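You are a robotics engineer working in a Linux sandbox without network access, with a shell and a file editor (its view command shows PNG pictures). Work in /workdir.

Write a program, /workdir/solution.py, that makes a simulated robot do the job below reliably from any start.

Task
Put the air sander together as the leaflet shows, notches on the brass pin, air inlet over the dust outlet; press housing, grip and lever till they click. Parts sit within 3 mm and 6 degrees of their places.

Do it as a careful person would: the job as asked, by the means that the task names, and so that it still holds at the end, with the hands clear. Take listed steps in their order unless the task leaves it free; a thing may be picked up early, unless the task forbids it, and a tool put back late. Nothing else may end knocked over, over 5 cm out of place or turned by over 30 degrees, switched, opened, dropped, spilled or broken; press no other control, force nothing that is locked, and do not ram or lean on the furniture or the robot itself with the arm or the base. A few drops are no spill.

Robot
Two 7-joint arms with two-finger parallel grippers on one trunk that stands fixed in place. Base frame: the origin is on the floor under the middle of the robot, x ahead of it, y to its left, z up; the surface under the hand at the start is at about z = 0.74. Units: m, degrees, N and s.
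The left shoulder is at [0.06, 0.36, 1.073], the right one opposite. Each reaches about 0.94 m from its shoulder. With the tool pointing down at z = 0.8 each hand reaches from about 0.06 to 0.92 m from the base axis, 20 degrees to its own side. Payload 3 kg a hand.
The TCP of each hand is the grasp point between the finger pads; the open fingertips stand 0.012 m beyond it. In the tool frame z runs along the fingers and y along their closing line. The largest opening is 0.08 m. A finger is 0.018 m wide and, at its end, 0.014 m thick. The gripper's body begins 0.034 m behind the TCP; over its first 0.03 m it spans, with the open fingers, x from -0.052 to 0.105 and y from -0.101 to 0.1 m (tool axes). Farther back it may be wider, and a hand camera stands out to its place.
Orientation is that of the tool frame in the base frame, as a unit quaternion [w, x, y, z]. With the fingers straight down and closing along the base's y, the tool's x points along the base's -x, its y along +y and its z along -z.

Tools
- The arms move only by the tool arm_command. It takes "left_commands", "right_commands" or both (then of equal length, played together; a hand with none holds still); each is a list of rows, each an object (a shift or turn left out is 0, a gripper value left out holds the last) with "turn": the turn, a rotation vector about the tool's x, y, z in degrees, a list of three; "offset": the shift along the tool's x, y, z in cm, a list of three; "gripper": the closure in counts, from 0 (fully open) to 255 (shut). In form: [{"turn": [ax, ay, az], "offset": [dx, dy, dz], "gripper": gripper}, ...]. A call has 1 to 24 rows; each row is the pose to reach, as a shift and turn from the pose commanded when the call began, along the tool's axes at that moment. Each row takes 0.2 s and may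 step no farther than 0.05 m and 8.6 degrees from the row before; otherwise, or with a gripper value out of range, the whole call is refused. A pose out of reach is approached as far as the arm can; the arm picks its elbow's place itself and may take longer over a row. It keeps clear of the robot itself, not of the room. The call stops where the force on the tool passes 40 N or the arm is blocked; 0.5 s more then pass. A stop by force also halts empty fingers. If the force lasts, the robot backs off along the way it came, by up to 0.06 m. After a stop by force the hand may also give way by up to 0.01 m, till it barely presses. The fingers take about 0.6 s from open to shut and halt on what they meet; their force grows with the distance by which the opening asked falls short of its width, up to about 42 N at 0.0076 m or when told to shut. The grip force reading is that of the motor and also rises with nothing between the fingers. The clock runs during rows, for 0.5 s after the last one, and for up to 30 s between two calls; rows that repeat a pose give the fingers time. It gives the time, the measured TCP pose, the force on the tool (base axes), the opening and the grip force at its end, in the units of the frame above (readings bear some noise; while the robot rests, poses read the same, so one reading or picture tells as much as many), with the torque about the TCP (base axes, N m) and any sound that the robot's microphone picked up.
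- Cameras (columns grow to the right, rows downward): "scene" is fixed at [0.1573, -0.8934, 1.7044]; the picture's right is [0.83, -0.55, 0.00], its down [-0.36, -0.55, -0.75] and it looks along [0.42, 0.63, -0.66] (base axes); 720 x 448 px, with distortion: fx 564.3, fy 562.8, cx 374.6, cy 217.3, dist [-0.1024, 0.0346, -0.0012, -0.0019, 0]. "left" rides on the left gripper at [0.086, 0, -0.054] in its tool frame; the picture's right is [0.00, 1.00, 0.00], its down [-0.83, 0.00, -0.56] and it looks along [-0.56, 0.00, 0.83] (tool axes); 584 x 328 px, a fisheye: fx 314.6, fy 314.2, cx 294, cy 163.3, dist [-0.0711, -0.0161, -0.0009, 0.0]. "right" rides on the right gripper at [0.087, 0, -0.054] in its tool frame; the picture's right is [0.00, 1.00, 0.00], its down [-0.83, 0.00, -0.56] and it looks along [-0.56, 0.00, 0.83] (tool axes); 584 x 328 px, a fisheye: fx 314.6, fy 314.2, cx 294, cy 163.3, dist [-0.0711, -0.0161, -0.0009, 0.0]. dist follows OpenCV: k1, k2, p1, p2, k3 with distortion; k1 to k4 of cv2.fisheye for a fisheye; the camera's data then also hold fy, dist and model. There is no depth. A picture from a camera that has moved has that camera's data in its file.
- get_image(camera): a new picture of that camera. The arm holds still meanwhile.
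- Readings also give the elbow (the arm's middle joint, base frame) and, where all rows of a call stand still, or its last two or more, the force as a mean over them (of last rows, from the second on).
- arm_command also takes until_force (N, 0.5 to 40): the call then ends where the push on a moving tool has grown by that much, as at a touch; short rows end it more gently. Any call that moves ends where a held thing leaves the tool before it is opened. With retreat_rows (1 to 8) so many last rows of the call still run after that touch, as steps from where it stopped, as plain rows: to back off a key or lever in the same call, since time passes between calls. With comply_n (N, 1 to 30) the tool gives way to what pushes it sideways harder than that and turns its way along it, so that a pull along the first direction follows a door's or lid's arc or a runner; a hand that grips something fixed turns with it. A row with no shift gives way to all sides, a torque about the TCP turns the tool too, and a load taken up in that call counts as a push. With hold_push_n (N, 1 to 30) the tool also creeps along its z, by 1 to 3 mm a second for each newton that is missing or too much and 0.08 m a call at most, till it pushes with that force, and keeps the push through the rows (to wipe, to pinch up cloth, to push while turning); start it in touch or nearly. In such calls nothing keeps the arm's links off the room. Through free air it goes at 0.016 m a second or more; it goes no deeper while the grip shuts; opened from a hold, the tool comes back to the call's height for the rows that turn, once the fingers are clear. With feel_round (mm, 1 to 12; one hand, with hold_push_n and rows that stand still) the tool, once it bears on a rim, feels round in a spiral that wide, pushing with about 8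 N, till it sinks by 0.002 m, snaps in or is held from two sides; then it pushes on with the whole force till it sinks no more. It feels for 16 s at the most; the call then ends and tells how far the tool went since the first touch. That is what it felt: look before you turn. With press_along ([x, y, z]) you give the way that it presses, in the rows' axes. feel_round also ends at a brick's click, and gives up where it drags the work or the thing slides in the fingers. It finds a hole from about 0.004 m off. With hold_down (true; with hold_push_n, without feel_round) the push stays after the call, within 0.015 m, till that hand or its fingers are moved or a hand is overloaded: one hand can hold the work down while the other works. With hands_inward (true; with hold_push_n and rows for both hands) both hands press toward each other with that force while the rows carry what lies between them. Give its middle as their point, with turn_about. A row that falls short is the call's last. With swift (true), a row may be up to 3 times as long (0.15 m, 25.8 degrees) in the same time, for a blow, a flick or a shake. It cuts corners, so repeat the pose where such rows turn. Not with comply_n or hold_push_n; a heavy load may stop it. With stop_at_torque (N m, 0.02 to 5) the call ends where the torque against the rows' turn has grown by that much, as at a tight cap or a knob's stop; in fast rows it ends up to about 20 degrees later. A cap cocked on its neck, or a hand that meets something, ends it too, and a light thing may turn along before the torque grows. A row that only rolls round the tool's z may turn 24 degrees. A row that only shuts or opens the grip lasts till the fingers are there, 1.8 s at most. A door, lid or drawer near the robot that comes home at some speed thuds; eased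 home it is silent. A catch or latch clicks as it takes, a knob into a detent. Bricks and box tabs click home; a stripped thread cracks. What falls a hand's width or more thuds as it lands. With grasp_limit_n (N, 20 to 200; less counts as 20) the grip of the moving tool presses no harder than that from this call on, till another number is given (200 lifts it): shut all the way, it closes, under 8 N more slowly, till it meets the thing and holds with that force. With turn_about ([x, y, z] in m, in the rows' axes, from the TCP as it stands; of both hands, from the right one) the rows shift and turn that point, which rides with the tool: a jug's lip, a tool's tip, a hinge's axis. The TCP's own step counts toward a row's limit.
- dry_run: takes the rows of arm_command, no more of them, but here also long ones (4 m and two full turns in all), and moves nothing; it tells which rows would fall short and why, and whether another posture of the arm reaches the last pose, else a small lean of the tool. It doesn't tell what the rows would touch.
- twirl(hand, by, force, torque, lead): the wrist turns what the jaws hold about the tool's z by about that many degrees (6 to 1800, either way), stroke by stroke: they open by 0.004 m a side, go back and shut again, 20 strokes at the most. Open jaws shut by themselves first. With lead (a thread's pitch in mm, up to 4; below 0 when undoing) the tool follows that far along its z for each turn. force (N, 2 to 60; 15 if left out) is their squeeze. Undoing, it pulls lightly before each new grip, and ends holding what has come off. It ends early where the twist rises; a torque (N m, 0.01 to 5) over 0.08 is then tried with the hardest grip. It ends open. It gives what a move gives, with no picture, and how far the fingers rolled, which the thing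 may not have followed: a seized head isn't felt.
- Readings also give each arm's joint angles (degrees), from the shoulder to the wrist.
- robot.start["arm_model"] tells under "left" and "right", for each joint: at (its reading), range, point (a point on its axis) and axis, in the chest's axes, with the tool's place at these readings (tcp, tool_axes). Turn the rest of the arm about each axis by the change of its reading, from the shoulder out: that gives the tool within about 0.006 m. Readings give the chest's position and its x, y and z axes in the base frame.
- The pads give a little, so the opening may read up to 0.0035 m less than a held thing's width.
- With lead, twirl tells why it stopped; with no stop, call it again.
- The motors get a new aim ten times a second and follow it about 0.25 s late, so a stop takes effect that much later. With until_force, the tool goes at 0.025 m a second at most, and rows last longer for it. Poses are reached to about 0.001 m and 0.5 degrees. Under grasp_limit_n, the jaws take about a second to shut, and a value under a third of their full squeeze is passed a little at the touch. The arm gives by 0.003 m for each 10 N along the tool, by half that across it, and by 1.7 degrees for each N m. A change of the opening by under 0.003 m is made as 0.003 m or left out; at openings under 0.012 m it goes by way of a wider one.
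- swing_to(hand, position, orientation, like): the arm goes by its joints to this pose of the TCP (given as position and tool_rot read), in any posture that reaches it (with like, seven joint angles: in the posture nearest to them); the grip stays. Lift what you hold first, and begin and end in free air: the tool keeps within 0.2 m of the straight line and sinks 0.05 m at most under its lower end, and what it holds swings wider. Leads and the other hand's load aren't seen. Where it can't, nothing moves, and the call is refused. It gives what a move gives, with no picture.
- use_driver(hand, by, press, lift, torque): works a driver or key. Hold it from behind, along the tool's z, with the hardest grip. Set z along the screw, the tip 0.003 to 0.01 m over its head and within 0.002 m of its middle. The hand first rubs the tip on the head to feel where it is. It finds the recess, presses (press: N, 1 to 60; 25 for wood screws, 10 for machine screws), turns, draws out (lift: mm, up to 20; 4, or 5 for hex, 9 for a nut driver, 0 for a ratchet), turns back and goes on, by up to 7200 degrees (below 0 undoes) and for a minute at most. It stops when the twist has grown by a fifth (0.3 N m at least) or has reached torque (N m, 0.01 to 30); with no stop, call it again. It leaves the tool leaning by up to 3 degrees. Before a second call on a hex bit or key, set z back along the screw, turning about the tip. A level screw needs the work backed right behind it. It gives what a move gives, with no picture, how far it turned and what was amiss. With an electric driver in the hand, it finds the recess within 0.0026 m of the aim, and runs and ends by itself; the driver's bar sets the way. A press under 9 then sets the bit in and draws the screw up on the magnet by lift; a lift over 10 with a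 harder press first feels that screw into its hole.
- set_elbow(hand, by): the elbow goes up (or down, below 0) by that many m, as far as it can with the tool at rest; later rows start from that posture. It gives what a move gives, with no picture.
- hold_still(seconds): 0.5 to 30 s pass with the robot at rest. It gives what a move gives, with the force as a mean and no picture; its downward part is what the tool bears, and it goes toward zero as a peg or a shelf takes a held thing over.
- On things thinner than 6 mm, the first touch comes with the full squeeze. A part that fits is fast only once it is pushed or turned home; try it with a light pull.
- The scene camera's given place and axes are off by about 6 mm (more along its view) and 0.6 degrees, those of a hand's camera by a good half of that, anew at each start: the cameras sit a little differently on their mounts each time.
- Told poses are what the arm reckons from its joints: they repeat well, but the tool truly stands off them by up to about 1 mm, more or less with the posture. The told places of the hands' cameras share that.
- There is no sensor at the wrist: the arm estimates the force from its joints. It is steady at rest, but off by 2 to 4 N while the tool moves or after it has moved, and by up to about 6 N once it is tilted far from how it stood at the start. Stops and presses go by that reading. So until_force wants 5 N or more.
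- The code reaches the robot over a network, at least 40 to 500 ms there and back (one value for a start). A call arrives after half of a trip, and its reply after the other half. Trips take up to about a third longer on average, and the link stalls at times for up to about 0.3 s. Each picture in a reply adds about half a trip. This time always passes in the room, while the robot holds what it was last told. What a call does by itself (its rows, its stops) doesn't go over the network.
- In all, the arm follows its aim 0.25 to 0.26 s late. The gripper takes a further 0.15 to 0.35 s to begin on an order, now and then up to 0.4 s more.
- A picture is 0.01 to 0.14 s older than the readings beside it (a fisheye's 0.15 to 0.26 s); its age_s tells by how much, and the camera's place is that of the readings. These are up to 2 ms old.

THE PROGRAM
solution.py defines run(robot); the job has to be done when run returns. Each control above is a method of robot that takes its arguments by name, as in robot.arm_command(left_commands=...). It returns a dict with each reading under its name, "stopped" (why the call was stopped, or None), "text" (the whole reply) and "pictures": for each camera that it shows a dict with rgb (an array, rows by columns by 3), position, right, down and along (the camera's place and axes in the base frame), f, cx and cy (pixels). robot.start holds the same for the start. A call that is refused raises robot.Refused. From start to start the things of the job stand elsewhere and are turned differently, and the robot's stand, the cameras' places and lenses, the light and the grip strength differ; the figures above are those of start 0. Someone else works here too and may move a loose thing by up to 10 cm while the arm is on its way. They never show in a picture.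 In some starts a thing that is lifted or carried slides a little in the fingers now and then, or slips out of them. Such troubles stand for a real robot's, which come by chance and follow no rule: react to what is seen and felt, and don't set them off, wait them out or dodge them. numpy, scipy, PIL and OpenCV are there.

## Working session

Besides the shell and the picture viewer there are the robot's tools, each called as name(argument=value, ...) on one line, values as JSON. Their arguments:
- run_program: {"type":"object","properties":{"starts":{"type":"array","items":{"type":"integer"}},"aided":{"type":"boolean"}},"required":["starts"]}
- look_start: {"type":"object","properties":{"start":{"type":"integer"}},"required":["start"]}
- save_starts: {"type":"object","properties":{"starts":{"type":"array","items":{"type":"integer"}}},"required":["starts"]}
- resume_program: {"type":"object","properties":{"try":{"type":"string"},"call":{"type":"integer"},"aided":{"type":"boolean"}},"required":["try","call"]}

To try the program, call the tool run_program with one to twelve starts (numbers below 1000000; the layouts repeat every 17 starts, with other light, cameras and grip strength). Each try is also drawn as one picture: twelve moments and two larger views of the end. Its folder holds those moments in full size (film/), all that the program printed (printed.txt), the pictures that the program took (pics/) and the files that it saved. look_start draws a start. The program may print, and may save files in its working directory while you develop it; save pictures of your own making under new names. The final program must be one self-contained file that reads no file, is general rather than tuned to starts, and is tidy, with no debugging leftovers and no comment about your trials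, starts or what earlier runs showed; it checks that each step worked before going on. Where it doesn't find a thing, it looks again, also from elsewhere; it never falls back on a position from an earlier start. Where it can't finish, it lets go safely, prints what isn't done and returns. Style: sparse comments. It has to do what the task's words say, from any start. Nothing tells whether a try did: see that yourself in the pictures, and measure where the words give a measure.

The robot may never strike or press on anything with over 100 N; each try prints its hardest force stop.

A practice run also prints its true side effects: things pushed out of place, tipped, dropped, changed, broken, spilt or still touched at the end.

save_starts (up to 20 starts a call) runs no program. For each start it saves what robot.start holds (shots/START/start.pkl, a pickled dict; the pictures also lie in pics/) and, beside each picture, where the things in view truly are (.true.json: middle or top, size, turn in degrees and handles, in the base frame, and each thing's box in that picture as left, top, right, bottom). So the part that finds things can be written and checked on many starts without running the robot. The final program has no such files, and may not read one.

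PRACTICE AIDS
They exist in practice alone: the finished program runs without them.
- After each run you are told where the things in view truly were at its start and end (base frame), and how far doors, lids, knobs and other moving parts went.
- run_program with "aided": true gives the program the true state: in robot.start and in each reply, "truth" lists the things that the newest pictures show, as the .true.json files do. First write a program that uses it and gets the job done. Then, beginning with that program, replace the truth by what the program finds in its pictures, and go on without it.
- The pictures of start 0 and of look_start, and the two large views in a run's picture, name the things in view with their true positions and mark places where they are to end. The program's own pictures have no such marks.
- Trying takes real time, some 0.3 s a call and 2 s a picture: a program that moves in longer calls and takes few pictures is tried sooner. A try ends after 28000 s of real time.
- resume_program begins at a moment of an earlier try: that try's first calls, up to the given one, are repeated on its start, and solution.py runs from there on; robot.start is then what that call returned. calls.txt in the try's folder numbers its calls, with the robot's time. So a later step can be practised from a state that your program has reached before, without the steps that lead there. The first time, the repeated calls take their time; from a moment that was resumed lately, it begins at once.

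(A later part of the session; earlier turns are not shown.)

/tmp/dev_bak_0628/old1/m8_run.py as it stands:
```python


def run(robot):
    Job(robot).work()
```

```bash
cd /workdir/dev; cat m8_run.py; cat m5_arm.py
```

```text
def run(robot):
    job = Job(robot)
    try:
        job.work()
    except (Trouble, robot.Refused) as trouble:
        print(trouble)
    job.withdraw()
    undone = [step.name for step in STEPS[len(job.stack):]]
    print('not fitted: ' + ', '.join(undone) if undone else 'the sander is assembled')

# ---------------------------------------------------------------- the arms

SHOULDERS = {'left': np.array([0.06, 0.36, 1.073]), 'right': np.array([0.06, -0.36, 1.073])}
RESTS = {'left': shift(0.35, 0.5, 1.05), 'right': shift(0.35, -0.5, 1.05)}
SHORTEST_REACH = 0.23
LONGEST_REACH = 0.712
WIDEST_TWIST = 150.0
JOINT_RANGES = ((10, 165), (-125, 125), (15, 165), (-197, 107))


def wrist_from_shoulder(side, pose):
    return place_of(pose) + 0.207 * pose[:3, 2] - SHOULDERS[side]


def stretch(side, pose):
    wrist = wrist_from_shoulder(side, pose)
    along = wrist @ pose[:3, 2]
    return math.hypot(along, np.linalg.norm(wrist - along * pose[:3, 2]) - 0.088)


def easy_yaw(side, pose):
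    """The heading at which the last joint is in the middle of its range."""
    wrist = wrist_from_shoulder(side, pose)
    return math.degrees(math.atan2(wrist[1], wrist[0])) + (45 if side == 'right' else -45)


def twist(side, pose):
    return wrap(heading(pose) - easy_yaw(side, pose))


def reaches(side, pose):
    if not SHORTEST_REACH < stretch(side, pose) < LONGEST_REACH or abs(twist(side, pose)) > WIDEST_TWIST:
        return False
    return lean(pose) < 20 or all(low < angle < high for angle, (low, high) in zip(elbow_up(side, pose)[3:], JOINT_RANGES))


def elbow_up(side, pose):
    """Joint angles for this pose with the elbow above the line from shoulder to wrist."""
    upper, fore = 0.3266, 0.3928
    wrist, tool = wrist_from_shoulder(side, pose), -pose[:3, 2]
    forearm = outward = unit(wrist * (1, 1, 0))
    for _ in range(4):
        # The last joint sits beside the one before it; where the wrist is nearly straight, on its outer side.
        offset = unit(np.cross(tool, np.cross(forearm + 0.5 * (forearm @ tool) ** 8 * outward, tool)))
        x, y, up = wrist - 0.088 * offset
        out = math.hypot(x, y)
        bend = math.acos(np.clip((out ** 2 + up ** 2 - upper ** 2 - fore ** 2) / (2 * upper * fore), -1, 1))
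        shoulder = math.atan2(out, up) - math.atan2(fore * math.sin(bend), upper + fore * math.cos(bend)) - 0.255
        elbow = bend + 0.468
        forearm = np.array([x, y, 0]) / out * math.sin(shoulder + elbow) + UP * math.cos(shoulder + elbow)
    level, hinge, mirror = np.array([-y, x, 0]) / out, np.cross(offset, tool), 1 if side == 'right' else -1
    angles = np.degrees([mirror * math.atan2(y, x), shoulder, 0, elbow,
                         mirror * math.atan2(hinge @ np.cross(forearm, level), hinge @ level),
                         math.atan2(forearm @ offset, forearm @ tool),
                         mirror * math.atan2(offset @ pose[:3, 1], offset @ pose[:3, 0])])
    return [*angles[:6].tolist(), float(wrap(angles[6] + 45) - 45)]


def raised(pose, mm):
    return shift(z=mm * MM) @ pose


class Arm:
    def __init__(self, robot, side):
        self.robot = robot
        self.side = side
        self.mounting = np.zeros(6)
        self.height_error = 0.0
        self.read(robot.start)
        self.aim = self.pose
        self.clicked = False
        self.load = None
        self.snags = []

    @property
    def parked(self):
        return apart(self.aim, RESTS[self.side]) < 10 * MM

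    def strain(self, pose):
        """A cost that is zero for easy poses and infinite out of reach; poses that gave trouble cost more."""
        if not reaches(self.side, pose) or pose[1, 3] * (1 if self.side == 'right' else -1) > 0.22:
            return math.inf
        snags = sum(apart(pose, snag) < 20 * MM and angle_between(pose, snag) < 12 for snag in self.snags)
        return (twist(self.side, pose) / 100) ** 4 + (max(0, stretch(self.side, pose) - 0.62) / 0.06) ** 2 + 3 * snags

    def wrist_gap(self, pose, points):
        """The gap in mm between these points and the wrist, which comes low when the hand leans."""
        wrist = wrist_from_shoulder(self.side, pose)
        inward = unit(np.cross(pose[:3, 2], np.cross(pose[:3, 2], wrist * (1, 1, 0))))
        return np.linalg.norm(points - (SHOULDERS[self.side] + wrist + 0.088 * inward), axis=1).min(initial=1) / MM - 65

    def read(self, reply):
        w, x, y, z = reply[self.side + '_tool_rot']
        position = np.array(reply[self.side + '_position']) - self.height_error * UP
        self.pose = frame(Rotation.from_quat([x, y, z, w]).as_matrix(), position) @ DOWN
        self.opening, self.squeeze = reply[self.side + '_opening'], reply[self.side + '_finger_force']

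    def took(self, reply, target):
        """Takes in the reply to a move; tells whether it ran to its end."""
        self.read(reply)
        self.aim = self.pose if reply['stopped'] else target
        self.clicked |= bool(re.search(r'heard:.*(snap|click)', reply['text']))
        if self.load and ('left the tool' in str(reply['stopped']) or self.opening / MM < 0.9 * self.load.width - 0.8):
            kind, self.load = self.load.kind, None
            raise Dropped(kind, place_of(self.pose))
        return not reply['stopped']

    def set_height_error(self, error):
        self.height_error += error
        self.pose, self.aim = raised(self.pose, -error / MM), raised(self.aim, -error / MM)

    def send(self, poses, opening=None, **options):
        """Runs one call through these hand poses."""
        rows = []
        for pose in poses:
            step = DOWN @ inverse(self.aim) @ pose @ DOWN
            rows.append({'offset': (100 * place_of(step)).tolist(),
                         'turn': Rotation.from_matrix(step[:3, :3]).as_rotvec(degrees=True).tolist()})
            if opening is not None:
                rows[-1]['gripper'] = int(round(255 * (1 - np.clip(opening / 80, 0, 1))))
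        return self.took(self.robot.arm_command(**{self.side + '_commands': rows}, **options), poses[-1])

    def line(self, target, step):
        """Poses from the present aim to the target; the wrist turns the way its range allows."""
        ends = (self.aim, target)
        yaws = [easy_yaw(self.side, pose) + twist(self.side, pose) for pose in ends]
        tilts = [Rotation.from_matrix((pose @ turn(-yaw))[:3, :3]).as_rotvec() for pose, yaw in zip(ends, yaws)]
        way = place_of(target) - place_of(self.aim)
        swing = abs(yaws[1] - yaws[0]) + math.degrees(np.linalg.norm(tilts[1] - tilts[0]))
        count = max(1, math.ceil(np.linalg.norm(way) / (step * MM) - 1e-6), math.ceil(swing / 8))
        return [nudge([*(place_of(self.aim) + u * way), *(tilts[0] + u * (tilts[1] - tilts[0]))])
                @ turn(yaws[0] + u * (yaws[1] - yaws[0])) for u in np.arange(1, count + 1) / count]

    def glide(self, target, step=40.0, opening=None, **options):
        poses = self.line(target, step) + [target]
        return all(self.send(poses[k:k + 24], opening, **options) for k in range(0, len(poses), 24))

    def move(self, target, step=40.0, opening=None):
        """A move through free air, in rows of at most step mm."""
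        for _ in range(2):
            if not self.glide(target, step, opening):
                raise Trouble(f'the {self.side} arm was stopped on its way')
            if np.linalg.norm(place_of(self.pose) - place_of(target)) < 1.5 * MM and angle_between(self.pose, target) < 1:
                return
            self.aim = self.pose
        if np.linalg.norm(place_of(self.pose) - place_of(target)) > 4 * MM or angle_between(self.pose, target) > 3:
            raise FellShort(f'the {self.side} arm fell short')

    def swing(self, target):
        """Goes to the target in short joint moves, which keep the elbow up."""
        poses = self.line(target, 10)
        hops = math.ceil(max(np.linalg.norm(place_of(target) - place_of(self.aim)) / 0.16,
                             (lean(target) + lean(self.aim)) / 30) + 1e-6)
        for hop in range(1, hops + 1):
            pose = poses[max(0, round(hop * len(poses) / hops) - 1)]
            x, y, z, w = Rotation.from_matrix((pose @ DOWN)[:3, :3]).as_quat().tolist()
            try:
                reply = self.robot.swing_to(hand=self.side, position=(place_of(pose) + self.height_error * UP).tolist(),
                                            orientation=[w, x, y, z], like=elbow_up(self.side, pose))
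            except self.robot.Refused:
                self.move(pose, 25)
                continue
            if not self.took(reply, pose):
                raise Trouble(f'the {self.side} arm was stopped on its way')

    def home_in(self, target, tolerance=(0.25, 0.25), tries=8):
        """Comes down onto the target until the joints' friction leaves the hand close enough to it."""
        offset = np.zeros(3)
        for attempt in range(tries):
            aim = shift(*offset) @ target
            steps = ((1.5, 6), (0, 6), (0, 4), (0, 2), (0, 0), (0, 0))
            if not self.send([aim @ shift(side * MM, side * MM, up * MM) for side, up in steps]):
                raise Trouble(f'the {self.side} arm was stopped on its way')
            miss = place_of(self.pose) - place_of(target)
            slack = 1 + max(0, attempt - 2) * 0.25
            if np.all(np.abs(miss @ target[:3, :2]) < slack * np.array(tolerance) * MM):
                break
            offset -= np.clip(miss, -3 * MM, 3 * MM) * (0.9 if attempt == 0 else 0.5)

    def lower(self, target, step=1.5, force=7.0, axis=UP):
        """Goes down along the axis to the target's depth, or till it touches; gives the mm left."""
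        self.glide(shift(*axis * (axis @ place_of(target - self.aim))) @ self.aim, step, until_force=force)
        return float(axis @ place_of(self.pose - target)) / MM

    def set_opening(self, mm):
        self.send([self.aim] * 2, mm)

    def look(self):
        picture = self.robot.get_image(camera=self.side)['pictures'][self.side]
        return View(picture, place_of(self.pose), self.opening, self.mounting)
```

```bash
cd /workdir/dev; sed -n 318,562p m7_job.py
```

```text
        return certain or located

    def follow_hunches(self, kind, views):
        """Looks closely wherever these views show the colour of a missing part; tells whether it was found."""
        spots = [shift(*spot) for spot in hunches(kind, views, self.lookalikes(kind), self.last_seen, self.base)]
        spots = sorted(spots, key=self.letdowns)[:3] + [self.base @ STEPS[len(self.stack)].seat @ shift(z=25 * MM)]
        for spot in spots:
            if self.missing(kind) > 0 and self.letdowns(spot) < 2:
                self.loose.append(Thing(kind, spot @ turn(0, 0, 90) @ inverse(middle_of(kind)), in_doubt=True))
                self.inspect(self.loose[-1])
        return self.missing(kind) <= 0

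    def search(self, kind):
        """Looks for a missing part from high up: first round where it was last seen, then all over the bench."""
        views = []
        for _, view in itertools.islice(self.views_of(np.array([*self.last_seen[:2], TABLE]), 290), 3):
            views.append(view)
            self.update(view)
            if self.missing(kind) <= 0:
                return
        for _ in range(2):
            if self.follow_hunches(kind, views):
                return
            views = views + self.survey()
        self.follow_hunches(kind, views)

    def find(self, kind):
        """A part of this kind with its pose made certain; one that has strayed comes first."""
        for _ in range(6):
            if self.missing(kind) > 0:
                self.search(kind)
            choices = [thing for thing in self.loose if thing.kind == kind]
            if not choices:
                break
            thing = min(choices, key=lambda thing: (not self.on_sander(thing.pose), thing.put_off, not thing.staged,
                                                    self.pocket_of(thing) is not None, thing.pose[0, 3] - 0.2 * thing.pose[1, 3]))
            self.last_seen = place_of(thing.middle)
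            if self.inspect(thing):
                return thing
        raise Missing(f'no {kind} can be found')

    def calibrate(self, arm):
        """Finds how the camera sits on the hand, and the bench's height, from views all round the base."""
        views, poses = [], []
        middle = shift(*place_of(self.base)) @ turn(easy_yaw(arm.side, raised(self.base, 130)))
        for yaw, ahead, up, pitch in ((0, 0, 210, 0), (-120, 0, 135, 0), (-60, 0, 135, 0), (-40, -40, 150, -25),
                                      (0, 0, 135, 0), (40, 30, 150, 20), (60, -40, 150, -25), (120, 0, 135, 0)):
            pose = middle @ turn(yaw) @ shift(ahead * MM, 0, up * MM) @ turn(0, pitch)
            if reaches(arm.side, pose) and clearance(pose, 80, self.obstacles()) > 15:
                if views:
                    arm.swing(pose)
                self.travel(arm, pose)
                views.append(arm.look())
                guess = sweep(views[-1], bare_base_edges, self.base, 12, step=2)
                found, share = fit(bare_base_edges, guess, views[-1:], (5, 5, 5, 1, 1, 0))
                if share < 0.5:
                    raise Trouble('the base is not where it was')
                poses.append(found)
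        if len(views) < 4:
            raise Trouble('there is no room to look at the base')
        yaws = range(0, 360, 3)
        yaw = yaws[np.argmax([sum(contrast(view, pointer_edges, pose @ turn(yaw))[0] for view, pose in zip(views, poses))
                              for yaw in yaws])]
        base, share = calibrate_camera(views, [pose @ turn(yaw) for pose in poses], self.base @ turn(yaw))
        if share < 0.7:
            arm.mounting[:] = 0
            raise Trouble('the views of the base do not agree')
        arm.set_height_error(base[2, 3] - TABLE)
        self.base = on_table('base', base[:2, 3], heading(base))

    def locate_base(self, view, hidden=()):
        """Refines the base's pose from a view; tells whether it is about where it was thought to be."""
        hidden = [*hidden, *self.stack_solids()]
        for span in (0, 9):
            guess = sweep(view, base_edges, self.base, span, step=1.5, hidden=hidden)
            pose, share = fit(base_edges, guess, [view], (3, 3, 0, 0, 0, 1), (6, 3, 2), hidden)
            if share > 0.7:
                self.base = pose
                return True
        return False

    def find_base(self, arm):
        """Looks for the base from above and from several sides, after it has moved."""
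        for _, view in self.views_of(place_of(self.base), 250, [arm]):
            hidden = arm.load.solids(view.hand) if arm.load else []
            for _, pose, _ in merge(detect(view, ('base',), hidden))[:1]:
                self.base = pose
                if self.locate_base(view, hidden) and contrast(view, outlet_edges, self.base, hidden=hidden)[0] > 0.6:
                    return
        raise Trouble('the base cannot be found')


# ---------------------------------------------------------------- the job

class Job(Bench):
    def __init__(self, robot):
        super().__init__(robot)
        self.brought = False
        self.jams = 0
        self.drawn = 0.0

    def best_grip(self, thing, grips, step=None, without=(), sequel=lambda grip: 0):
        """The easiest of these grips, as (arm, grip with its whole cost), or None; a step's seat has to be in reach too."""
        points = self.obstacles((thing, *without))
        points = points[np.linalg.norm(points[:, :2] - thing.pose[:2, 3], axis=1) < 0.3]
        snug = step is None or thing.kind == 'vane' or self.on_sander(thing.pose)

        def reach(option):
            arm, grip = option
            return arm.strain(thing.pose @ grip.pick) if headroom(thing.pose @ grip.pick, grip.opening) > 0 else math.inf

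        def room(option):
            (arm, grip), hand = option, thing.pose @ option[1].pick
            return crowding(min(clearance(hand, grip.opening, points, grip.width if snug else None), arm.wrist_gap(hand, points)))

        def onward(option):
            arm, grip = option
            if step is None:
                return misfit(thing.kind, grip)
            placing = self.base @ step.seat @ turn(grip.twirl) @ inverse(grip.held)
            return arm.strain(placing) + crowding(clearance(placing, 80, self.furniture))

        option, cost = cheapest(itertools.product(self.arms, grips), lambda option: option[1].cost + 1.5 * option[0].parked,
                                reach, onward, room, lambda option: sequel(option[1]))
        return option and (option[0], option[1]._replace(cost=cost))

    def way_to_take(self, thing, step, without=()):
        """The arm and grip that bring a part nearer to its seat, or None."""
        if thing.rough:
            return self.best_grip(thing, pinches(thing.kind, thing.pose), without=without, sequel=partial(righting_cost, thing.kind))
        return self.best_grip(thing, grips_to_fit(step, self.pocket_of(thing) is not None), step, without)

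    def make_way(self, thing, step):
        """Moves what is in the way of a part, or else the part, to where the hand has room."""
        shifting = list(pinches(thing.kind, thing.pose))
        others = sorted((other for other in self.loose if other is not thing and not self.on_stand(other)),
                        key=lambda other: apart(other.pose, thing.pose) - HEIGHTS[other.kind] * MM)[:3]
        way = self.best_grip(thing, shifting)
        if way is None:
            thing.put_off += 1
            for count, other in itertools.product((1, 3), others):
                without = (other, *others[1:count])
                if self.best_grip(thing, shifting, without=without):
                    break
            else:
                if thing.put_off > 1:
                    self.survey()
                raise Trouble(f'the {thing.kind} cannot be reached')
            if not self.inspect(other):
                return
            thing = other
            way = self.best_grip(thing, pinches(thing.kind, thing.pose))
            if way is None:
                raise Trouble(f'the {thing.kind} cannot be moved out of the way')
        self.pick(thing, *way)
        self.put_aside(way[0])

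    def hardship(self, stand, step):
        """How hard the vanes on the stand would be to take if it stood in this pose."""
        present, total = self.stand, 0.0
        self.move_stand(stand)
        for thing in filter(self.on_stand, self.loose):
            way = self.way_to_take(thing, step)
            total += min(way[1].cost, 40) if way else 40 if self.best_grip(thing, vane_pinches()) else 80
        self.move_stand(present)
        return total

    def draw_stand(self, step):
        """Slides the vane stand a little toward the robot if that gives the hand room; tells whether it did."""
        toward = -math.copysign(1, self.stand[0, 1])
        beside = self.loose_solids(list(filter(self.on_stand, self.loose))) + self.sander_solids()
        x, y, _ = carry(inverse(self.stand), np.vstack([self.furniture, *beside])).T / MM
        room = min([32 - self.drawn, *(toward * y[(np.abs(x) < 108) & (toward * y > 0)] - 28)])
        distance = min([0, *np.arange(room, 6, -6)],
                       key=lambda mm: self.hardship(self.stand @ shift(0, toward * mm * MM), step) + 10 * (mm > 0) + mm / 10)
        stand = Thing('stand', self.stand)
        way = self.best_grip(stand, stand_pinches())
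        if not distance or way is None:
            return False
        arm, grip = way
        held = self.grasp(stand, arm, grip)
        self.drawn += distance
        arm.glide(shift(*stand.pose[:3, 1] * toward * distance * MM) @ arm.aim, 3, until_force=15)
        pose = arm.pose @ held
        self.move_stand(on_table('stand', pose[:2, 3], heading(pose)))
        arm.set_opening(grip.opening)
        arm.move(arm.aim @ shift(z=55 * MM), 10)
        return True

    def grasp(self, thing, arm, grip):
        """Closes the fingers on a thing after a last look at it; gives its pose in the hand."""
        kind = thing.kind
        self.travel(arm, thing.pose @ grip.pick @ shift(z=55 * MM), grip.opening)
        view = arm.look()
        if thing.askew or not self.on_sander(thing.pose):
            pose, share = settle(kind, thing.pose, view, 6 if kind == 'vane' else 3, rough=thing.rough)
            if share < 0.6 or apart(pose, thing.pose) > 7 * MM:
                arm.snags.append(arm.aim)
                thing.in_doubt = True
                raise Trouble(f'the {kind} is not where it was')
            thing.pose = pose if self.pocket_of(thing) is None else vane_foot(pose, view)
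        hand = thing.pose @ grip.pick
        # For a vane that lies flat the fingertips go down till they touch.
        flat = kind == 'vane' and abs(grip.pick[1, 2]) > 0.7
        arm.snags.append(hand)
        arm.move(hand @ shift(z=26 * MM), 10)
        arm.home_in(hand @ shift(z=20 * MM), (0.4, 0.4))
        if arm.lower(hand @ shift(z=-2.5 * MM * flat), 1.0 if flat else 2.5, 7, hand[:3, 2]) > (4.5 if flat else 1.5):
            raise Trouble(f'the hand met something on its way to the {kind}')
        held = inverse(arm.pose) @ hand @ grip.held
        held[1, 3] = grip.held[1, 3]
        self.close_on(arm, kind, grip)
        arm.snags.pop()
        return held

    def close_on(self, arm, kind, grip):
        # The palm grip is soft, so it gets only a light squeeze, and time to spring back.
        for opening in (54, 54) if kind == 'grip' else (0,):
            arm.set_opening(opening)
        if arm.squeeze < 1.5 or abs(arm.opening / MM - grip.width) > {'vane': 1.2, 'grip': 6.0}.get(kind, 3.0):
            arm.set_opening(grip.opening)
            raise Trouble(f'the fingers missed the {kind}')
        for each in self.arms:
            each.clicked = False

    def pick(self, thing, arm, grip):
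        arm.load = Load(thing.kind, self.grasp(thing, arm, grip), grip)
        if thing in self.loose:
            self.loose.remove(thing)
        if thing.kind != 'vane' and not thing.rough:
            arm.load.learn(arm.look())
        arm.move(raised(arm.aim, 60) if self.on_sander(thing.pose) else arm.aim @ shift(z=40 * MM), 6)

    def let_go(self, arm, play=12):
        load, arm.load = arm.load, None
        arm.set_opening(load.width + play)
        arm.move(arm.aim @ shift(z=55 * MM), 10)

    def put_aside(self, arm):
        """Sets what the hand holds down on open mat, where it is easy to take again."""
        kind, held, points = arm.load.kind, arm.load.held, self.obstacles()
        step = next(step for step in STEPS[len(self.stack):] if step.kind == kind)
        rest = setting_down(kind, held, arm.load.width + 24)
        radius = np.linalg.norm(carry(rest, SKINS[kind])[:, :2], axis=1).max()
        tall = points[points[:, 2] > TABLE + 40 * MM]
```

```bash
cd /workdir/dev; cat m1_geom.py m3_parts.py
```

```text
"""Assembles the air sander in the leaflet's order, guided by the two hand cameras."""
import heapq
import itertools
import math
import re
from collections import namedtuple
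from contextlib import suppress
from functools import lru_cache, partial

import cv2
import numpy as np
from scipy import ndimage
from scipy.spatial import ConvexHull
from scipy.spatial.transform import Rotation

MM = 0.001
HANDS = ('left', 'right')
UP = np.array([0.0, 0.0, 1.0])


class Trouble(Exception):
    """A step did not work as planned."""


class Missing(Trouble):
    """A part is nowhere to be seen."""


class FellShort(Trouble):
    """An arm did not get all the way to its aim."""


class Dropped(Trouble):
    def __init__(self, kind, place):
        super().__init__(f'the {kind} has slipped out of the fingers')
        self.kind = kind
        self.place = place


# ---------------------------------------------------------------- poses (4 x 4 matrices)

def wrap(angle, period=360.0):
    return (angle + period / 2) % period - period / 2


def frame(rotation, position=(0, 0, 0)):
    pose = np.eye(4)
    pose[:3, :3] = rotation
    pose[:3, 3] = position
    return pose


def shift(x=0.0, y=0.0, z=0.0):
    return frame(np.eye(3), (x, y, z))


def turn(yaw=0.0, pitch=0.0, roll=0.0):
    return frame(Rotation.from_euler('ZYX', [yaw, pitch, roll], degrees=True).as_matrix())


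def nudge(six):
    return frame(Rotation.from_rotvec(six[3:6]).as_matrix(), six[:3])


def inverse(pose):
    return frame(pose[:3, :3].T, -pose[:3, :3].T @ pose[:3, 3])


def carry(pose, points):
    return np.asarray(points) @ pose[:3, :3].T + pose[:3, 3]


def place_of(pose):
    return pose[:3, 3].copy()


def heading(pose):
    return math.degrees(math.atan2(pose[1, 0] - pose[0, 1], pose[0, 0] + pose[1, 1]))


def lean(pose):
    return math.degrees(math.acos(np.clip(pose[2, 2], -1, 1)))


def angle_between(a, b):
    return math.degrees(Rotation.from_matrix(a[:3, :3].T @ b[:3, :3]).magnitude())


def apart(a, b):
    return float(np.linalg.norm(a[:2, 3] - b[:2, 3]))


def unit(vectors):
    return vectors / (np.linalg.norm(vectors, axis=-1, keepdims=True) + 1e-12)


# A hand's frame is its tool frame flipped by DOWN: z points up the fingers, x away from the camera.
DOWN = frame(np.diag([-1.0, 1.0, -1.0]))


def ring(radius, z, count=48, x=0.0):
    """A level circle given in mm, as points in m."""
    a = np.arange(count) * 2 * np.pi / count
    return np.stack([x + radius * np.cos(a), radius * np.sin(a), np.full(count, z)], 1) * MM


def lathe(*profile):
    return np.vstack([ring(radius, z) for radius, z in profile])


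def block(xs, ys, zs):
    return np.array([[x, y, z] for x in xs for y in ys for z in zs]) * MM


def pipe(radius, start, end, count=24):
    start, end = np.array(start, float), np.array(end, float)
    axis = unit(end - start)
    u = unit(np.cross([0, 1, 0], axis))
    a = np.arange(count)[:, None] * 2 * np.pi / count
    rim = radius * (np.cos(a) * u + np.sin(a) * np.cross(axis, u))
    return np.vstack([start + rim, end + rim]) * MM



def skin(solid, step=5 * MM):
    """Points spread over the surface of a convex solid."""
    planes = ConvexHull(solid).equations
    axes = [np.linspace(low, high, 2 + int((high - low) / step)) for low, high in zip(solid.min(0), solid.max(0))]
    grid = np.stack(np.meshgrid(*axes), -1).reshape(-1, 3)
    heights = grid @ planes[:, :3].T + planes[:, 3]
    surface = grid - heights.max(1)[:, None] * planes[heights.argmax(1), :3]
    return np.vstack([solid[::1 + len(solid) // 60], surface[np.abs(heights.max(1)) < 0.45 * step]])


def by_cost(options, *costs):
    """Yields (option, sum of its costs), the least first; a later cost is worked out only once it matters."""
    options = list(options)
    queue = [(0.0, 0, index) for index in range(len(options))]
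    while queue:
        total, stage, index = heapq.heappop(queue)
        if stage == len(costs):
            yield options[index], total
        elif (total := total + costs[stage](options[index])) < math.inf:
            heapq.heappush(queue, (total, stage + 1, index))


def cheapest(options, *costs):
    return next(by_cost(options, *costs), (None, math.inf))

# ---------------------------------------------------------------- the parts
# Sizes are in mm. A part's frame has its origin on its axis at its underside; x points
# away from the notch, along the dust outlet or air inlet, and to the lever's plug end.

HEIGHTS = {'base': 40, 'plate': 10, 'rotor': 25.5, 'cylinder': 26, 'vane': 25, 'bearing': 9, 'housing': 65,
           'grip': 18, 'lever': 22.2, 'stand': 14.7}
PIN_TOP = 85.5
SHAFT_TOP = 97.0
SLOT_YAWS = (0, 72, -72, 144, -144)
POCKET_XS = (0, -40, 40, -80, 80)
POCKETS = [shift(x * MM, 0, 6.3 * MM) for x in POCKET_XS]

OUTLET = pipe(10.3, (40, 0, 27.6), (85.9, 0, 27.6))
PIN = lathe((1.6, 42), (1.6, PIN_TOP - 3), (0.4, PIN_TOP)) - (22 * MM, 0, 0)
SHAFT = lathe((4.2, 40), (4.2, SHAFT_TOP))
NIPPLE = pipe(6, (60, 0, 39), (86, 0, 39))


def lever_slab(z, inset=0.0):
    ends = ((-62 + inset, 12.9 - inset), (7.8 - inset, 10.2 - inset))
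    return np.array([[x, side * half, z] for x, half in ends for side in (-1, 1)]) * MM


SOLIDS = {
    'base': [lathe((62.5, 0), (55, 13), (45, 28), (33, 40)), OUTLET, SHAFT, PIN],
    'plate': [lathe((24, 0), (24, 10))],
    'rotor': [lathe((17, 0), (17, 25.5))],
    'cylinder': [lathe((24, 0), (24, 26))],
    'vane': [block((-4.9, 4.9), (-1.4, 1.4), (0, 25))],
    'bearing': [lathe((12, 0), (12, 9))],
    'housing': [lathe((28.5, 0), (28.5, 53)), lathe((25.7, 50), (25.7, 61), (23.2, 65)),
                block((25, 62.3), (-13.1, 13.1), (28.6, 48)), block((38.2, 60.4), (-12, 12), (45, 68)), NIPPLE],
    'grip': [lathe((28.5, 0), (29.5, 1), (29.5, 12), (28.5, 14.4), (25, 18))],
    'lever': [np.vstack([lever_slab(13.8), lever_slab(19.3), lever_slab(22.2, 2.7)]),
              block((-7.1, 7.1), (-8, 8), (0, 16))],
    'stand': [block(np.linspace(-101, 101, 41), np.linspace(-23.5, 23.5, 9), (0, 6)),
              *(block(x + np.linspace(-9.5, 9.5, 5), (-6, 0, 6), (6, 10, 14.7)) for x in POCKET_XS)],
}

SKINS = {kind: np.vstack([skin(solid) for solid in solids]) for kind, solids in SOLIDS.items()}

# Only the faces of these parts have a colour of their own; their sides mirror the mat.
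FACES = {'plate': ring(23.9, 9.5), 'bearing': ring(10.2, 9)}


def near_side(edges, eye, slack=0.2):
    towards = eye - edges[:, :3]
    return edges[(towards * edges[:, 6:9]).sum(1) > -slack * towards[:, 2]]


def outlet_edges(eye):
    outlet = outline([OUTLET], eye, DARK)
    return outlet[outlet[:, 0] > 68 * MM]


def pointer_edges(eye):
    return np.vstack([outlet_edges(eye), outline([PIN], eye, YELLOW, spacing=3)])


def base_edges(eye):
    skirt = np.vstack([circle_edge(62.5, 1.8, YELLOW, count=120), circle_edge(54.85, 12.3, NOT_YELLOW, count=120)])
    return np.vstack([near_side(skirt[skirt[:, 6] < 0.85], eye), outlet_edges(eye)])


def bare_base_edges(eye):
    return np.vstack([base_edges(eye), circle_edge(23.55, 40, BRIGHT)])


def notch_edges(z):
    return np.vstack([line_edge((-23.3, side * 2.4, z), (-20.2, side * 2.4, z), (0, -side, 0), STEEL, 4)
                      for side in (-1, 1)] + [line_edge((-19.7, -1.6, z), (-19.7, 1.6, z), (-1, 0, 0), STEEL, 3)])


def rim_edges(z):
    rim = circle_edge(23.9, z, GREY)
    return rim[rim[:, 6] > -0.985]


def plate_edges(eye):
    return np.vstack([rim_edges(9.3), notch_edges(10), circle_edge(11.4, 10, DARK, count=24)])


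def cylinder_edges(eye):
    return np.vstack([rim_edges(25.5), notch_edges(26), circle_edge(19.6, 25.5, STEEL, x=1.9, inward=True)])


def slot_edges(z=25.5):
    sides = np.vstack([line_edge((7.8, side * 1.75, z), (16, side * 1.75, z), (0, -side, 0), CREAM, 7)
                       for side in (-1, 1)])
    return np.vstack([moved(turn(yaw), sides) for yaw in SLOT_YAWS])


def rotor_edges(eye):
    rim = circle_edge(17, 25.5, CREAM, count=60)
    return np.vstack([rim[np.abs(wrap(np.arange(60) * 6.0, 72)) > 10], slot_edges()])


def bearing_edges(eye):
    return np.vstack([circle_edge(10.2, 9, RED, count=36), circle_edge(6.75, 9, RED, inward=True, count=24)])


def vane_edges(eye, above=19):
    """The top of a standing vane; its short edges count more, as only they fix it lengthwise."""
    edges = outline([block((-4.7, 4.7), (-1.4, 1.4), (0, 25))], eye, RED, spacing=1.0)
    if abs(eye[0]) > abs(eye[1]):
        end = math.copysign(1, eye[0])
        edges = np.vstack([edges, line_edge((4.7 * end, -1.2, 25), (4.7 * end, 1.2, 25), (end, 0, 0), CREAM, 3)])
    edges = edges[edges[:, 2] > above * MM]
    return np.repeat(edges, 1 + 2 * (np.abs(edges[:, 4]) > 0.9), axis=0)


def vane_tip_edges(eye):
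    """The lower end of a vane that hangs edge-on below the fingers."""
    end = math.copysign(4.4, eye[0])
    sides = [line_edge((end, side * 1.4, 1.2), (end, side * 1.4, 9), (0, side, 0), RED, 10) for side in (-1, 1)]
    return np.vstack([*sides, line_edge((end, -1, 0.5), (end, 1, 0.5), (0, 0, -1), RED, 8)])


def socket_edges():
    corners = [(41.8, -8.4), (56.8, -8.4), (56.8, 8.4), (41.8, 8.4)]
    inward = [(0, 1, 0), (-1, 0, 0), (0, -1, 0), (1, 0, 0)]
    return np.vstack([line_edge((*corners[k], 68), (*corners[k - 3], 68), inward[k], PALE, 10)[1:-1]
                      for k in range(4)])


def housing_edges(eye):
    edges = outline(SOLIDS['housing'], eye, TEAL)
    return np.vstack([edges[edges[:, 0] < 62.5 * MM], socket_edges()])


def grip_edges(eye):
    return outline(SOLIDS['grip'], eye, DARK)


def lever_edges(eye):
    return outline(SOLIDS['lever'], eye, RED)


def stand_edges(eye):
    return outline(SOLIDS['stand'][:1], eye, BLUE, spacing=3)


def held_edges(kind, eye):
    """The edges that show while a part hangs in the fingers."""
    edges = EDGES[kind](eye)
    if kind in ('plate', 'rotor', 'cylinder', 'bearing'):
        sides = outline(SOLIDS[kind], eye, CREAM if kind == 'rotor' else DARK)
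        edges = np.vstack([edges, sides[sides[:, 2] < (HEIGHTS[kind] - 2) * MM]])
    return edges


def fitted_edges(kind, first, eye):
    """The edges that show once a part is on the sander."""
    edges = EDGES[kind](eye)
    if first:
        edges[edges[:, 12] > 0, 9:] = STEEL
    return edges


def silhouette(kind, eye):
    """The edges that show however a part lies."""
    cue = {'vane': RED, 'lever': RED, 'housing': TEAL, 'rotor': CREAM}.get(kind, DARK)
    edges = outline(SOLIDS[kind][:4], eye, cue, spacing=1.0 if kind == 'vane' else 2.0)
    if kind in FACES:
        face = circle_edge(23.9, 9.3, GREY) if kind == 'plate' else bearing_edges(eye)
        edges = np.vstack([face, edges[edges[:, 2] < 2 * MM]])
    return edges


EDGES = {'base': base_edges, 'plate': plate_edges, 'rotor': rotor_edges, 'cylinder': cylinder_edges,
         'vane': vane_edges, 'bearing': bearing_edges, 'housing': housing_edges, 'grip': grip_edges,
         'lever': lever_edges, 'stand': stand_edges}
```

```bash
cd /workdir/dev; cat m4_find.py
```

```text
# ---------------------------------------------------------------- finding things on the bench

TABLE = 0.74
CELL = 2 * MM
COUNTS = {'base': 1, 'plate': 2, 'rotor': 1, 'cylinder': 1, 'vane': 5, 'bearing': 1, 'housing': 1, 'grip': 1, 'lever': 1}
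REVERSIBLE = ('plate', 'vane', 'rotor', 'cylinder', 'bearing')
RESTING = {'lever': shift(z=2.2 * MM) @ turn(0, -14)}
COLOURS = {'plate': 'grey', 'rotor': 'cream', 'cylinder': 'dull', 'vane': 'red', 'bearing': 'red', 'housing': 'teal',
           'grip': 'black', 'lever': 'red'}

# Colour, inner and outer radius, height, and the least share of that ring that shows the colour.
TEMPLATES = {
    'base': [('yellow', 55, 63, 7, 0.25), ('black', 36, 50, 25, 0.5), ('mat', 68, 78, 0, 0.3)],
    'plate': [('grey', 12, 22, 9, 0.7), ('mat', 31, 37, 7, 0.45)],
    'rotor': [('cream', 6, 16, 25, 0.4), ('mat', 24, 30, 25, 0.4)],
    'cylinder': [('shade', 0, 17, 25, 0.5), ('rim', 20, 24, 25, 0.2), ('mat', 31, 37, 25, 0.4)],
    'bearing': [('red', 6, 11, 9, 0.25), ('mat', 18, 25, 7, 0.55)],
    'housing': [('teal', 0, 23, 65, 0.75), ('teal', 0, 28, 50, 0.7), ('teal', 0, 27, 7, 0.6), ('mat', 36, 44, 25, 0.25)],
    'grip': [('black', 0, 28, 15, 0.75), ('mat', 36, 42, 9, 0.45)],
    'lever': [('red', 0, 11, 15, 0.7), ('mat', 42, 50, 9, 0.4)],
}
STAND_TEMPLATE = [('blue', 0, 20, 7, 0.6), ('mat', 34, 42, 7, 0.15)]


class Plan:
    """A view's colours seen straight from above, on level planes."""

    def __init__(self, view, xs, ys, hidden=()):
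        self.view = view
        self.grid = np.stack(np.meshgrid(xs, ys, indexing='ij'), -1)
        self.classes = dict(view.colours, clear=view.unhidden(hidden, view.clear))
        self.planes = {}

    def layer(self, name, z):
        if z not in self.planes:
            self.planes[z] = self.view.project(np.dstack([self.grid, np.full(self.grid.shape[:2], TABLE + z * MM)]))
        return in_mask(self.classes[name] & self.classes['clear'], self.planes[z])

    def share(self, name, inner, outer, z):
        steps = np.arange(-(outer // 2), outer // 2 + 1) * CELL / MM
        radius = np.hypot(steps[:, None], steps)
        kernel = ((radius >= inner) & (radius <= outer)).astype(np.float32)
        hits, seen = (cv2.filter2D(self.layer(n, z).astype(np.float32), -1, kernel / kernel.sum(),
                                   borderType=cv2.BORDER_CONSTANT) for n in (name, 'clear'))
        return hits / np.maximum(seen, 0.7)

    def peaks(self, template):
        shares = [self.share(*row[:4]) for row in template]
        score = np.mean(shares, 0) * np.all([s >= row[4] for s, row in zip(shares, template)], 0)
        found = []
        while score.max() > 0 and len(found) < 8:
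            at = np.unravel_index(score.argmax(), score.shape)
            found.append(self.grid[at])
            score[np.linalg.norm(self.grid - self.grid[at], axis=2) < 28 * MM] = 0
        return found

    def blob(self, name, z, near):
        """Middle, heading and length (mm) of the patch of this colour that is nearest to a point."""
        labels, _ = ndimage.label(ndimage.binary_closing(self.layer(name, z), iterations=2))
        distance = np.where(labels > 0, np.linalg.norm(self.grid - near, axis=2), np.inf)
        points = self.grid[labels == labels.flat[distance.argmin()]]
        middle, (length, width), yaw = cv2.minAreaRect((points / MM).astype(np.float32))
        return np.array(middle) * MM, yaw + 90 * (width > length), max(length, width)


def on_table(kind, xy, yaw=0.0):
    return shift(*xy, TABLE) @ turn(yaw) @ RESTING.get(kind, np.eye(4))


def slant(kind, pose):
    """How many degrees a part is from resting in the usual way."""
    angle = lean(pose @ inverse(RESTING.get(kind, np.eye(4))))
    return min(angle, 180 - angle) if kind in REVERSIBLE else angle


def askew(kind, pose):
    return slant(kind, pose) > 8


def solids_of(kind, pose):
    return [carry(pose, solid) for solid in SOLIDS[kind]]


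def middle_of(kind):
    return shift(-27 * MM, 0, 16 * MM) if kind == 'lever' else shift(z=HEIGHTS[kind] / 2 * MM)


def turned_over(kind):
    return shift(z=HEIGHTS[kind] * MM) @ turn(0, 0, 180)


def lowest(kind, pose):
    return min(solid[:, 2].min() for solid in solids_of(kind, pose))


def plan_of(view, hidden=()):
    eye = place_of(view.camera)
    middle = eye[:2] + 0.6 * (eye[2] - TABLE) * view.hand[:2, 0]
    span = np.arange(-1, 1, CELL / (0.1 + eye[2] - TABLE)) * (0.1 + eye[2] - TABLE)
    return Plan(view, middle[0] + span, middle[1] + span, hidden)


def trust_in(view, pose, share):
    return share * min(1.0, 0.3 / np.linalg.norm(place_of(pose) - place_of(view.camera))) ** 2


def find_notch(view, pose, top, hidden=()):
    """Turns a plate's or the cylinder's pose to its notch; also tells how plainly the notch shows."""
    pixels = view.project(carry(pose, np.stack([ring(radius, top, 180) for radius in (21, 22, 23)])))
    seen = in_mask(view.unhidden(hidden, view.clear), pixels).all(0)
    steel = np.log(np.maximum(sample(view.image, pixels) @ STEEL[:3], 0).mean(0) + 15)
    inside = ndimage.uniform_filter1d(steel, 5, mode='wrap')
    dip = np.minimum(np.roll(inside, 7), np.roll(inside, -7)) - inside
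    dip[~ndimage.minimum_filter1d(seen, 15, mode='wrap')] = 0
    best = dip.argmax()
    rival = dip[np.abs(wrap(2.0 * (np.arange(180) - best))) > 20].max()
    return pose @ turn(2 * best + 180), float(dip[best] - max(rival, 0))


def settle(kind, pose, view, span=4.0, any_yaw=False, hidden=(), rough=False):
    """Fits a part that may have slid and turned on what it rests on; gives its pose and the share of its edges seen."""
    spot = shift(*place_of(pose))
    rest = inverse(spot) @ pose
    shape = placed(partial(silhouette, kind) if rough else EDGES[kind], rest)
    yaws = {'base': range(0, 360, 8), 'housing': range(0, 360, 8), 'rotor': range(0, 72, 6)}.get(kind, (0,))
    spot = sweep(view, shape, spot, span, yaws if any_yaw else (0,), 0.75 if kind == 'vane' else max(1.0, span / 4), hidden)
    sigma = (4, 4, 1.5 * (rough and kind != 'vane'), 0, 0, {'vane': 2, 'grip': 0, 'bearing': 0}.get(kind, 6))
    spot, share = fit(shape, spot, [view], sigma, (4, 3, 2), hidden)
    if any_yaw and kind in ('plate', 'cylinder'):
        pose, _ = find_notch(view, spot @ rest, HEIGHTS[kind], hidden)
        spot, share = fit(shape, pose @ inverse(rest), [view], sigma, (3, 2), hidden)
    return spot @ rest, share


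def vane_foot(pose, view):
    """An upright pose at the foot of a vane whose top is known; it may lean in its pocket."""
    top = shift(z=25 * MM)
    leaning = max((pose @ top @ turn(0, 0, roll) @ inverse(top) for roll in range(-12, 13, 2)),
                  key=lambda guess: contrast(view, partial(vane_edges, above=9), guess)[0])
    return frame(pose[:3, :3], place_of(leaning))


def detect(view, kinds=tuple(TEMPLATES), hidden=()):
    """All parts in a view that rest the right way up on the mat, as (kind, pose, trust)."""
    plan, found = plan_of(view, hidden), []
    for kind in kinds:
        for xy in plan.peaks(TEMPLATES[kind]):
            guesses = [on_table(kind, xy)]
            if kind == 'lever':
                xy, yaw, _ = plan.blob('red', 9, xy)
                guesses = [on_table(kind, xy, yaw + flip) @ shift(29 * MM, 0, -7 * MM) for flip in (0, 180)]
                guesses = [on_table(kind, guess[:2, 3], heading(guess)) for guess in guesses]
            fits = [settle(kind, guess, view, 8 if kind == 'lever' else 4, True, hidden) for guess in guesses]
            pose, share = max(fits, key=lambda entry: entry[1] + contrast(view, EDGES[kind], entry[0])[0])
            if share > 0.55:
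                found.append((kind, pose, trust_in(view, pose, share)))
    return found


def find_stand(view, known=None, hidden=()):
    """The vane stand's pose and the trust in it; one of its ends has to show unless it is where it was known to be."""
    guesses = [] if known is None else [known]
    plan = plan_of(view)
    for xy in plan.peaks(STAND_TEMPLATE)[:1]:
        xy, yaw, length = plan.blob('blue', 7, xy)
        yaw = yaw if known is None else heading(known) + wrap(yaw - heading(known), 180)
        guesses += [on_table('stand', xy, yaw) @ shift(end * (200 - length) / 2 * MM) for end in (-1, 1)]
    best = (None, 0.0)
    for guess in guesses:
        pose, share = fit(stand_edges, guess, [view], (5, 5, 0, 0, 0, 3), (10, 6, 3, 2), hidden)
        ends = [view.share('blue', carry(pose, block((x,), range(-18, 19, 4), (6,))), hidden) for x in (-95, 95, -110, 110)]
        ended = (ends[0] > 0.7 and ends[2] < 0.3) or (ends[1] > 0.7 and ends[3] < 0.3)
        if share > 0.7 and ended and not any(end < 0.3 for end in ends[:2]) and trust_in(view, pose, share) > best[1] + 0.03:
            best = (pose, trust_in(view, pose, share))
    return best


def pocket_fill(view, pocket, hidden=()):
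    """How much of a vane shows above a pocket, from 0 to 1; not a number where it is out of sight."""
    points = block((-2.5, 0, 2.5), (0,), (12, 15, 19, 23))
    return np.max([view.share('red', carry(pocket @ turn(0, 0, roll), points), hidden) for roll in (-7, 0, 7)])


def in_slot(view, seat, hidden):
    """Whether a vane stands in this slot of the rotor."""
    middle, *flanks = (view.share('red', carry(seat, block(np.linspace(-3, 2.5, 12), (y,), (25,))), hidden)
                       for y in (0, -4.5, 4.5))
    return middle > 0.75 and any(flank < 0.3 for flank in flanks)


def hunches(kind, views, hidden, near, base):
    """Places where the views agree on a body of a part's colour that rests on something, the likeliest first."""
    step = 4 * MM
    grid = np.moveaxis(np.mgrid[TABLE + step / 2:TABLE + 0.15:step, 0.26:0.96:step, -0.7:0.7:step], 0, -1)[..., [1, 2, 0]]
    shown, seen = np.zeros((2, *grid.shape[:3]), np.uint8)
    for view in views:
        clear = view.unhidden(hidden, view.clear)
        coloured = ndimage.binary_dilation(view.colours[COLOURS[kind]] & clear) & clear
        for level, points in enumerate(grid):
            pixels = view.project(points)
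            shown[level] += in_mask(coloured, pixels)
            seen[level] += in_mask(clear, pixels)
    height, by_sander = grid[..., 2] - TABLE, np.linalg.norm(grid[..., :2] - base[:2, 3], axis=-1) < 90 * MM
    agreed = (shown > 0.6 * seen) & ((shown > 1) | (height < 12 * MM)) & ((height < 60 * MM) | by_sander)
    labels, _ = ndimage.label(agreed, np.ones((3, 3, 3)))
    size, found = ConvexHull(SOLIDS[kind][0]).volume / step ** 3 * (0.2 if kind in FACES else 1), []
    for label, box in enumerate(ndimage.find_objects(labels), 1):
        body = labels[box] == label
        points, bulk = grid[box][body], body.sum() / size
        if points[:, 2].min() < TABLE + 30 * MM or by_sander[box][body].any():
            distance = np.linalg.norm(points.mean(0)[:2] - near[:2])
            score = min(bulk, 1, 8 / bulk) * (shown[box][body] / seen[box][body] * np.minimum(shown[box][body], 3)).mean()
            found.append((score / (1 + (distance / 0.25) ** 2), points.mean(0)))
    return [spot for score, spot in sorted(found, key=lambda entry: -entry[0]) if score > 0.03]


def patches(kind, place, views, hidden):
    """The middle of the body of a part's colour that all views show near a place, and its pixels in each view."""
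    masks = [ndimage.binary_fill_holes(view.colours[COLOURS[kind]]) & view.unhidden(hidden, view.clear) for view in views]
    grid = np.moveaxis(np.mgrid[-40:41, -40:41, 0:45], 0, -1) * CELL + (*place[:2], max(TABLE + MM, place[2] - 45 * MM))
    pixels = [view.project(grid) for view in views]
    labels, count = ndimage.label(np.all([in_mask(mask, at) for mask, at in zip(masks, pixels)], 0), np.ones((3, 3, 3)))
    if not count:
        return None, []
    bodies = [labels == label for label in 1 + np.argsort(-np.bincount(labels.ravel())[1:])[:6]]
    enough = ConvexHull(SOLIDS[kind][0]).volume / CELL ** 3
    body = max(bodies, key=lambda body: min(body.sum(), enough)
               / (1 + (np.linalg.norm(grid[body].mean(0) - place) / 0.04) ** 2))
    found = []
    for mask, at in zip(masks, pixels):
        labels, _ = ndimage.label(mask, np.ones((3, 3)))
        columns, rows = np.round(at[body]).astype(int).T
        found.append(np.argwhere(np.isin(labels, labels[rows, columns]) & mask)[:, ::-1])
    return grid[body].mean(0), found


def rough_poses(kind, middle, views, found):
    """Poses of a part's middle at which it spans the patches found: level ones on each side, then tilted ones."""
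    corners = carry(inverse(middle_of(kind)), FACES.get(kind, np.vstack(SOLIDS[kind][:4])))
    ways = ring(1 / MM, 0, 16)[:, :2].T
    extents = np.array([(pixels @ ways).max(0) + 0.4 for pixels in found])

    def misses(points):
        return np.stack([(view.project(points) @ ways).max(-2) for view in views], -2) - extents

    sides = [RESTING.get(kind, np.eye(4)), *(turn(0, *tilt) for tilt in ((0, 180), (0, 90), (0, -90), (90, 0), (-90, 0)))]
    groups = [(np.array([(turn(yaw) @ side)[:3, :3] for yaw in range(0, 360, 15)]), 0.0) for side in sides]
    groups += [(Rotation.random(150, random_state=seed).as_matrix(), 0.4) for seed in range(6)]
    for rotations, tilt in groups:
        first = misses(corners @ rotations.transpose(0, 2, 1) + middle)
        guesses = []
        for rotation in rotations[np.argsort(np.abs(first + np.roll(first, 8, 2)).sum((1, 2)))[:6]]:
            def off(x):
                return misses(carry(shift(*middle) @ nudge(x) @ frame(rotation), corners)).ravel()

            x = solve(off, np.zeros(6), [8 * MM] * 3 + [tilt, tilt, 0.4], 1.0, 4.0, 8)
            guesses.append((np.abs(off(x)).mean(), shift(*middle) @ nudge(x) @ frame(rotation)))
        yield min(guesses, key=lambda entry: entry[0])[1], tilt > 0


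def locate(kind, place, views, hidden=()):
    """Finds a part near a place however it lies, from two or more views; gives its pose and the share of its edges seen."""
    middle, found = patches(kind, place, views, hidden)
    if middle is None:
        return None, 0.0
    fits = []
    for pose, tilted in rough_poses(kind, middle, views, found):
        spot = shift(*place_of(pose))
        rest = inverse(spot) @ pose @ inverse(middle_of(kind))
        shape = placed(partial(silhouette, kind), rest)
        spot, _ = fit(shape, spot, views, (2, 2, 2, 6 * tilted, 6 * tilted, 6), (5, 3, 2, 2), hidden)
        share = np.mean([fit(shape, spot, [view], (0.5, 0.5, 0, 0, 0, 0), (2, 2), hidden)[1] for view in views])
        gap = (lowest(kind, spot @ rest) - TABLE) / MM
        if gap > -4:
            fits.append((share - 0.12 * tilted - 0.03 * min(abs(gap), 5) * (kind != 'vane'), spot @ rest, share))
    return max(fits, key=lambda entry: entry[0], default=(0, None, 0.0))[1:]


def merge(sightings):
    """One entry for each thing that was seen, the most trusted first."""
    things = []
    for kind, pose, trust in sorted(sightings, key=lambda entry: -entry[2]):
        same = [thing for thing in things if thing[0] == kind and apart(thing[1], pose) < 22 * MM]
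        if same:
            same[0][2] += trust
        else:
            things.append([kind, pose, trust])
    kept = []
    for kind, pose, trust in sorted(things, key=lambda entry: -entry[2]):
        if all(apart(pose, other) > 22 * MM for _, other, _ in kept):
            kept.append((kind, pose, trust))
    return kept


def furniture(views, hidden):
    """Points on top of whatever else stands on the bench, solids that fill the tall things, and spots of open mat."""
    step = 4 * MM
    plans = [Plan(view, np.arange(0.2, 1.2, step), np.arange(-0.7, 0.7, step), hidden) for view in views]
    mat, blue, white, wood, seen = (np.any([plan.layer(name, 0) for plan in plans], 0)
                                    for name in ('mat', 'blue', 'white', 'wood', 'clear'))
    taken = ndimage.binary_opening(seen & ~mat & (np.cumsum(mat, 0) > 5), iterations=2)
    labels, count = ndimage.label(ndimage.binary_opening(taken & ~ndimage.binary_closing(blue, iterations=3), iterations=2))
    tall = (labels > 0) & (np.bincount(labels.ravel())[labels] * step ** 2 > 0.006)
    low = (labels > 0) & (ndimage.mean(wood, labels, range(count + 1))[labels] > 0.4)
    rows = np.arange(len(tall))[:, None]
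    front = np.maximum.accumulate(np.where(tall, 0, rows), 0)
    columns = np.arange(tall.shape[1])
    # The leaflet leans back from its white lower edge; other tall things count as upright.
    paper = ndimage.maximum_filter(white, (5, 9))[np.minimum(front + 2, len(tall) - 1), columns]
    height = np.where(tall, np.where(paper, np.clip(1.9 * step * (rows - front - 1.5), 0.004, 0.27), 0.2), 0.016)
    keep = (tall | low) & (columns % 2 == 0) & ((rows - front < 40) & ((rows - front < 20) | (rows % 2 == 0)))
    open_mat = ndimage.binary_erosion(ndimage.binary_fill_holes(mat) & ~tall & ~low, np.ones((3, 3)), iterations=15)
    tops = np.dstack([plans[0].grid, TABLE + height])
    slices = [tops[keep & tall & (np.abs(columns - middle) <= 4)] for middle in columns[::8]]
    return (tops[keep], [np.vstack([points, points * (1, 1, 0) + TABLE * UP]) for points in slices if len(points)],
            plans[0].grid[::6, ::6][open_mat[::6, ::6]])


def calibrate_camera(views, poses, base):
    """Sets the mounting that these views share so that they all show one base; gives it and the worst view's share."""
    mounting = views[0].mounting
    sigma = [4 * MM] * 3 + [math.radians(0.5)] * 3 + [10 * MM, 10 * MM, 4 * MM, 0, 0, 0.1]
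    x = np.concatenate([mounting, np.zeros(6)])
    for scales in ((20, 3, 0.5), (0.5,), (0.5,)):
        marks = []
        for view, pose in zip(views, poses):
            edges, pixels, normals = lay_over(view, bare_base_edges, pose, view.clear)
            marks.append((view, edges[:, :3], normals, *trace(view, edges, pixels, normals, 3)))

        def misses(x, join=np.concatenate):
            mounting[:] = x[:6]
            return join([((view.project(carry(base @ nudge(x[6:]), points)) - found) * normals).sum(1)
                         for view, points, normals, found, _ in marks])

        for scale in scales:
            x = solve(misses, x, sigma, np.concatenate([mark[4] for mark in marks]), scale)
        share = min(np.mean(np.abs(miss) < 1.5) for miss in misses(x, list))
        poses = [base @ nudge(x[6:])] * len(views)
    return poses[0], float(share)
```

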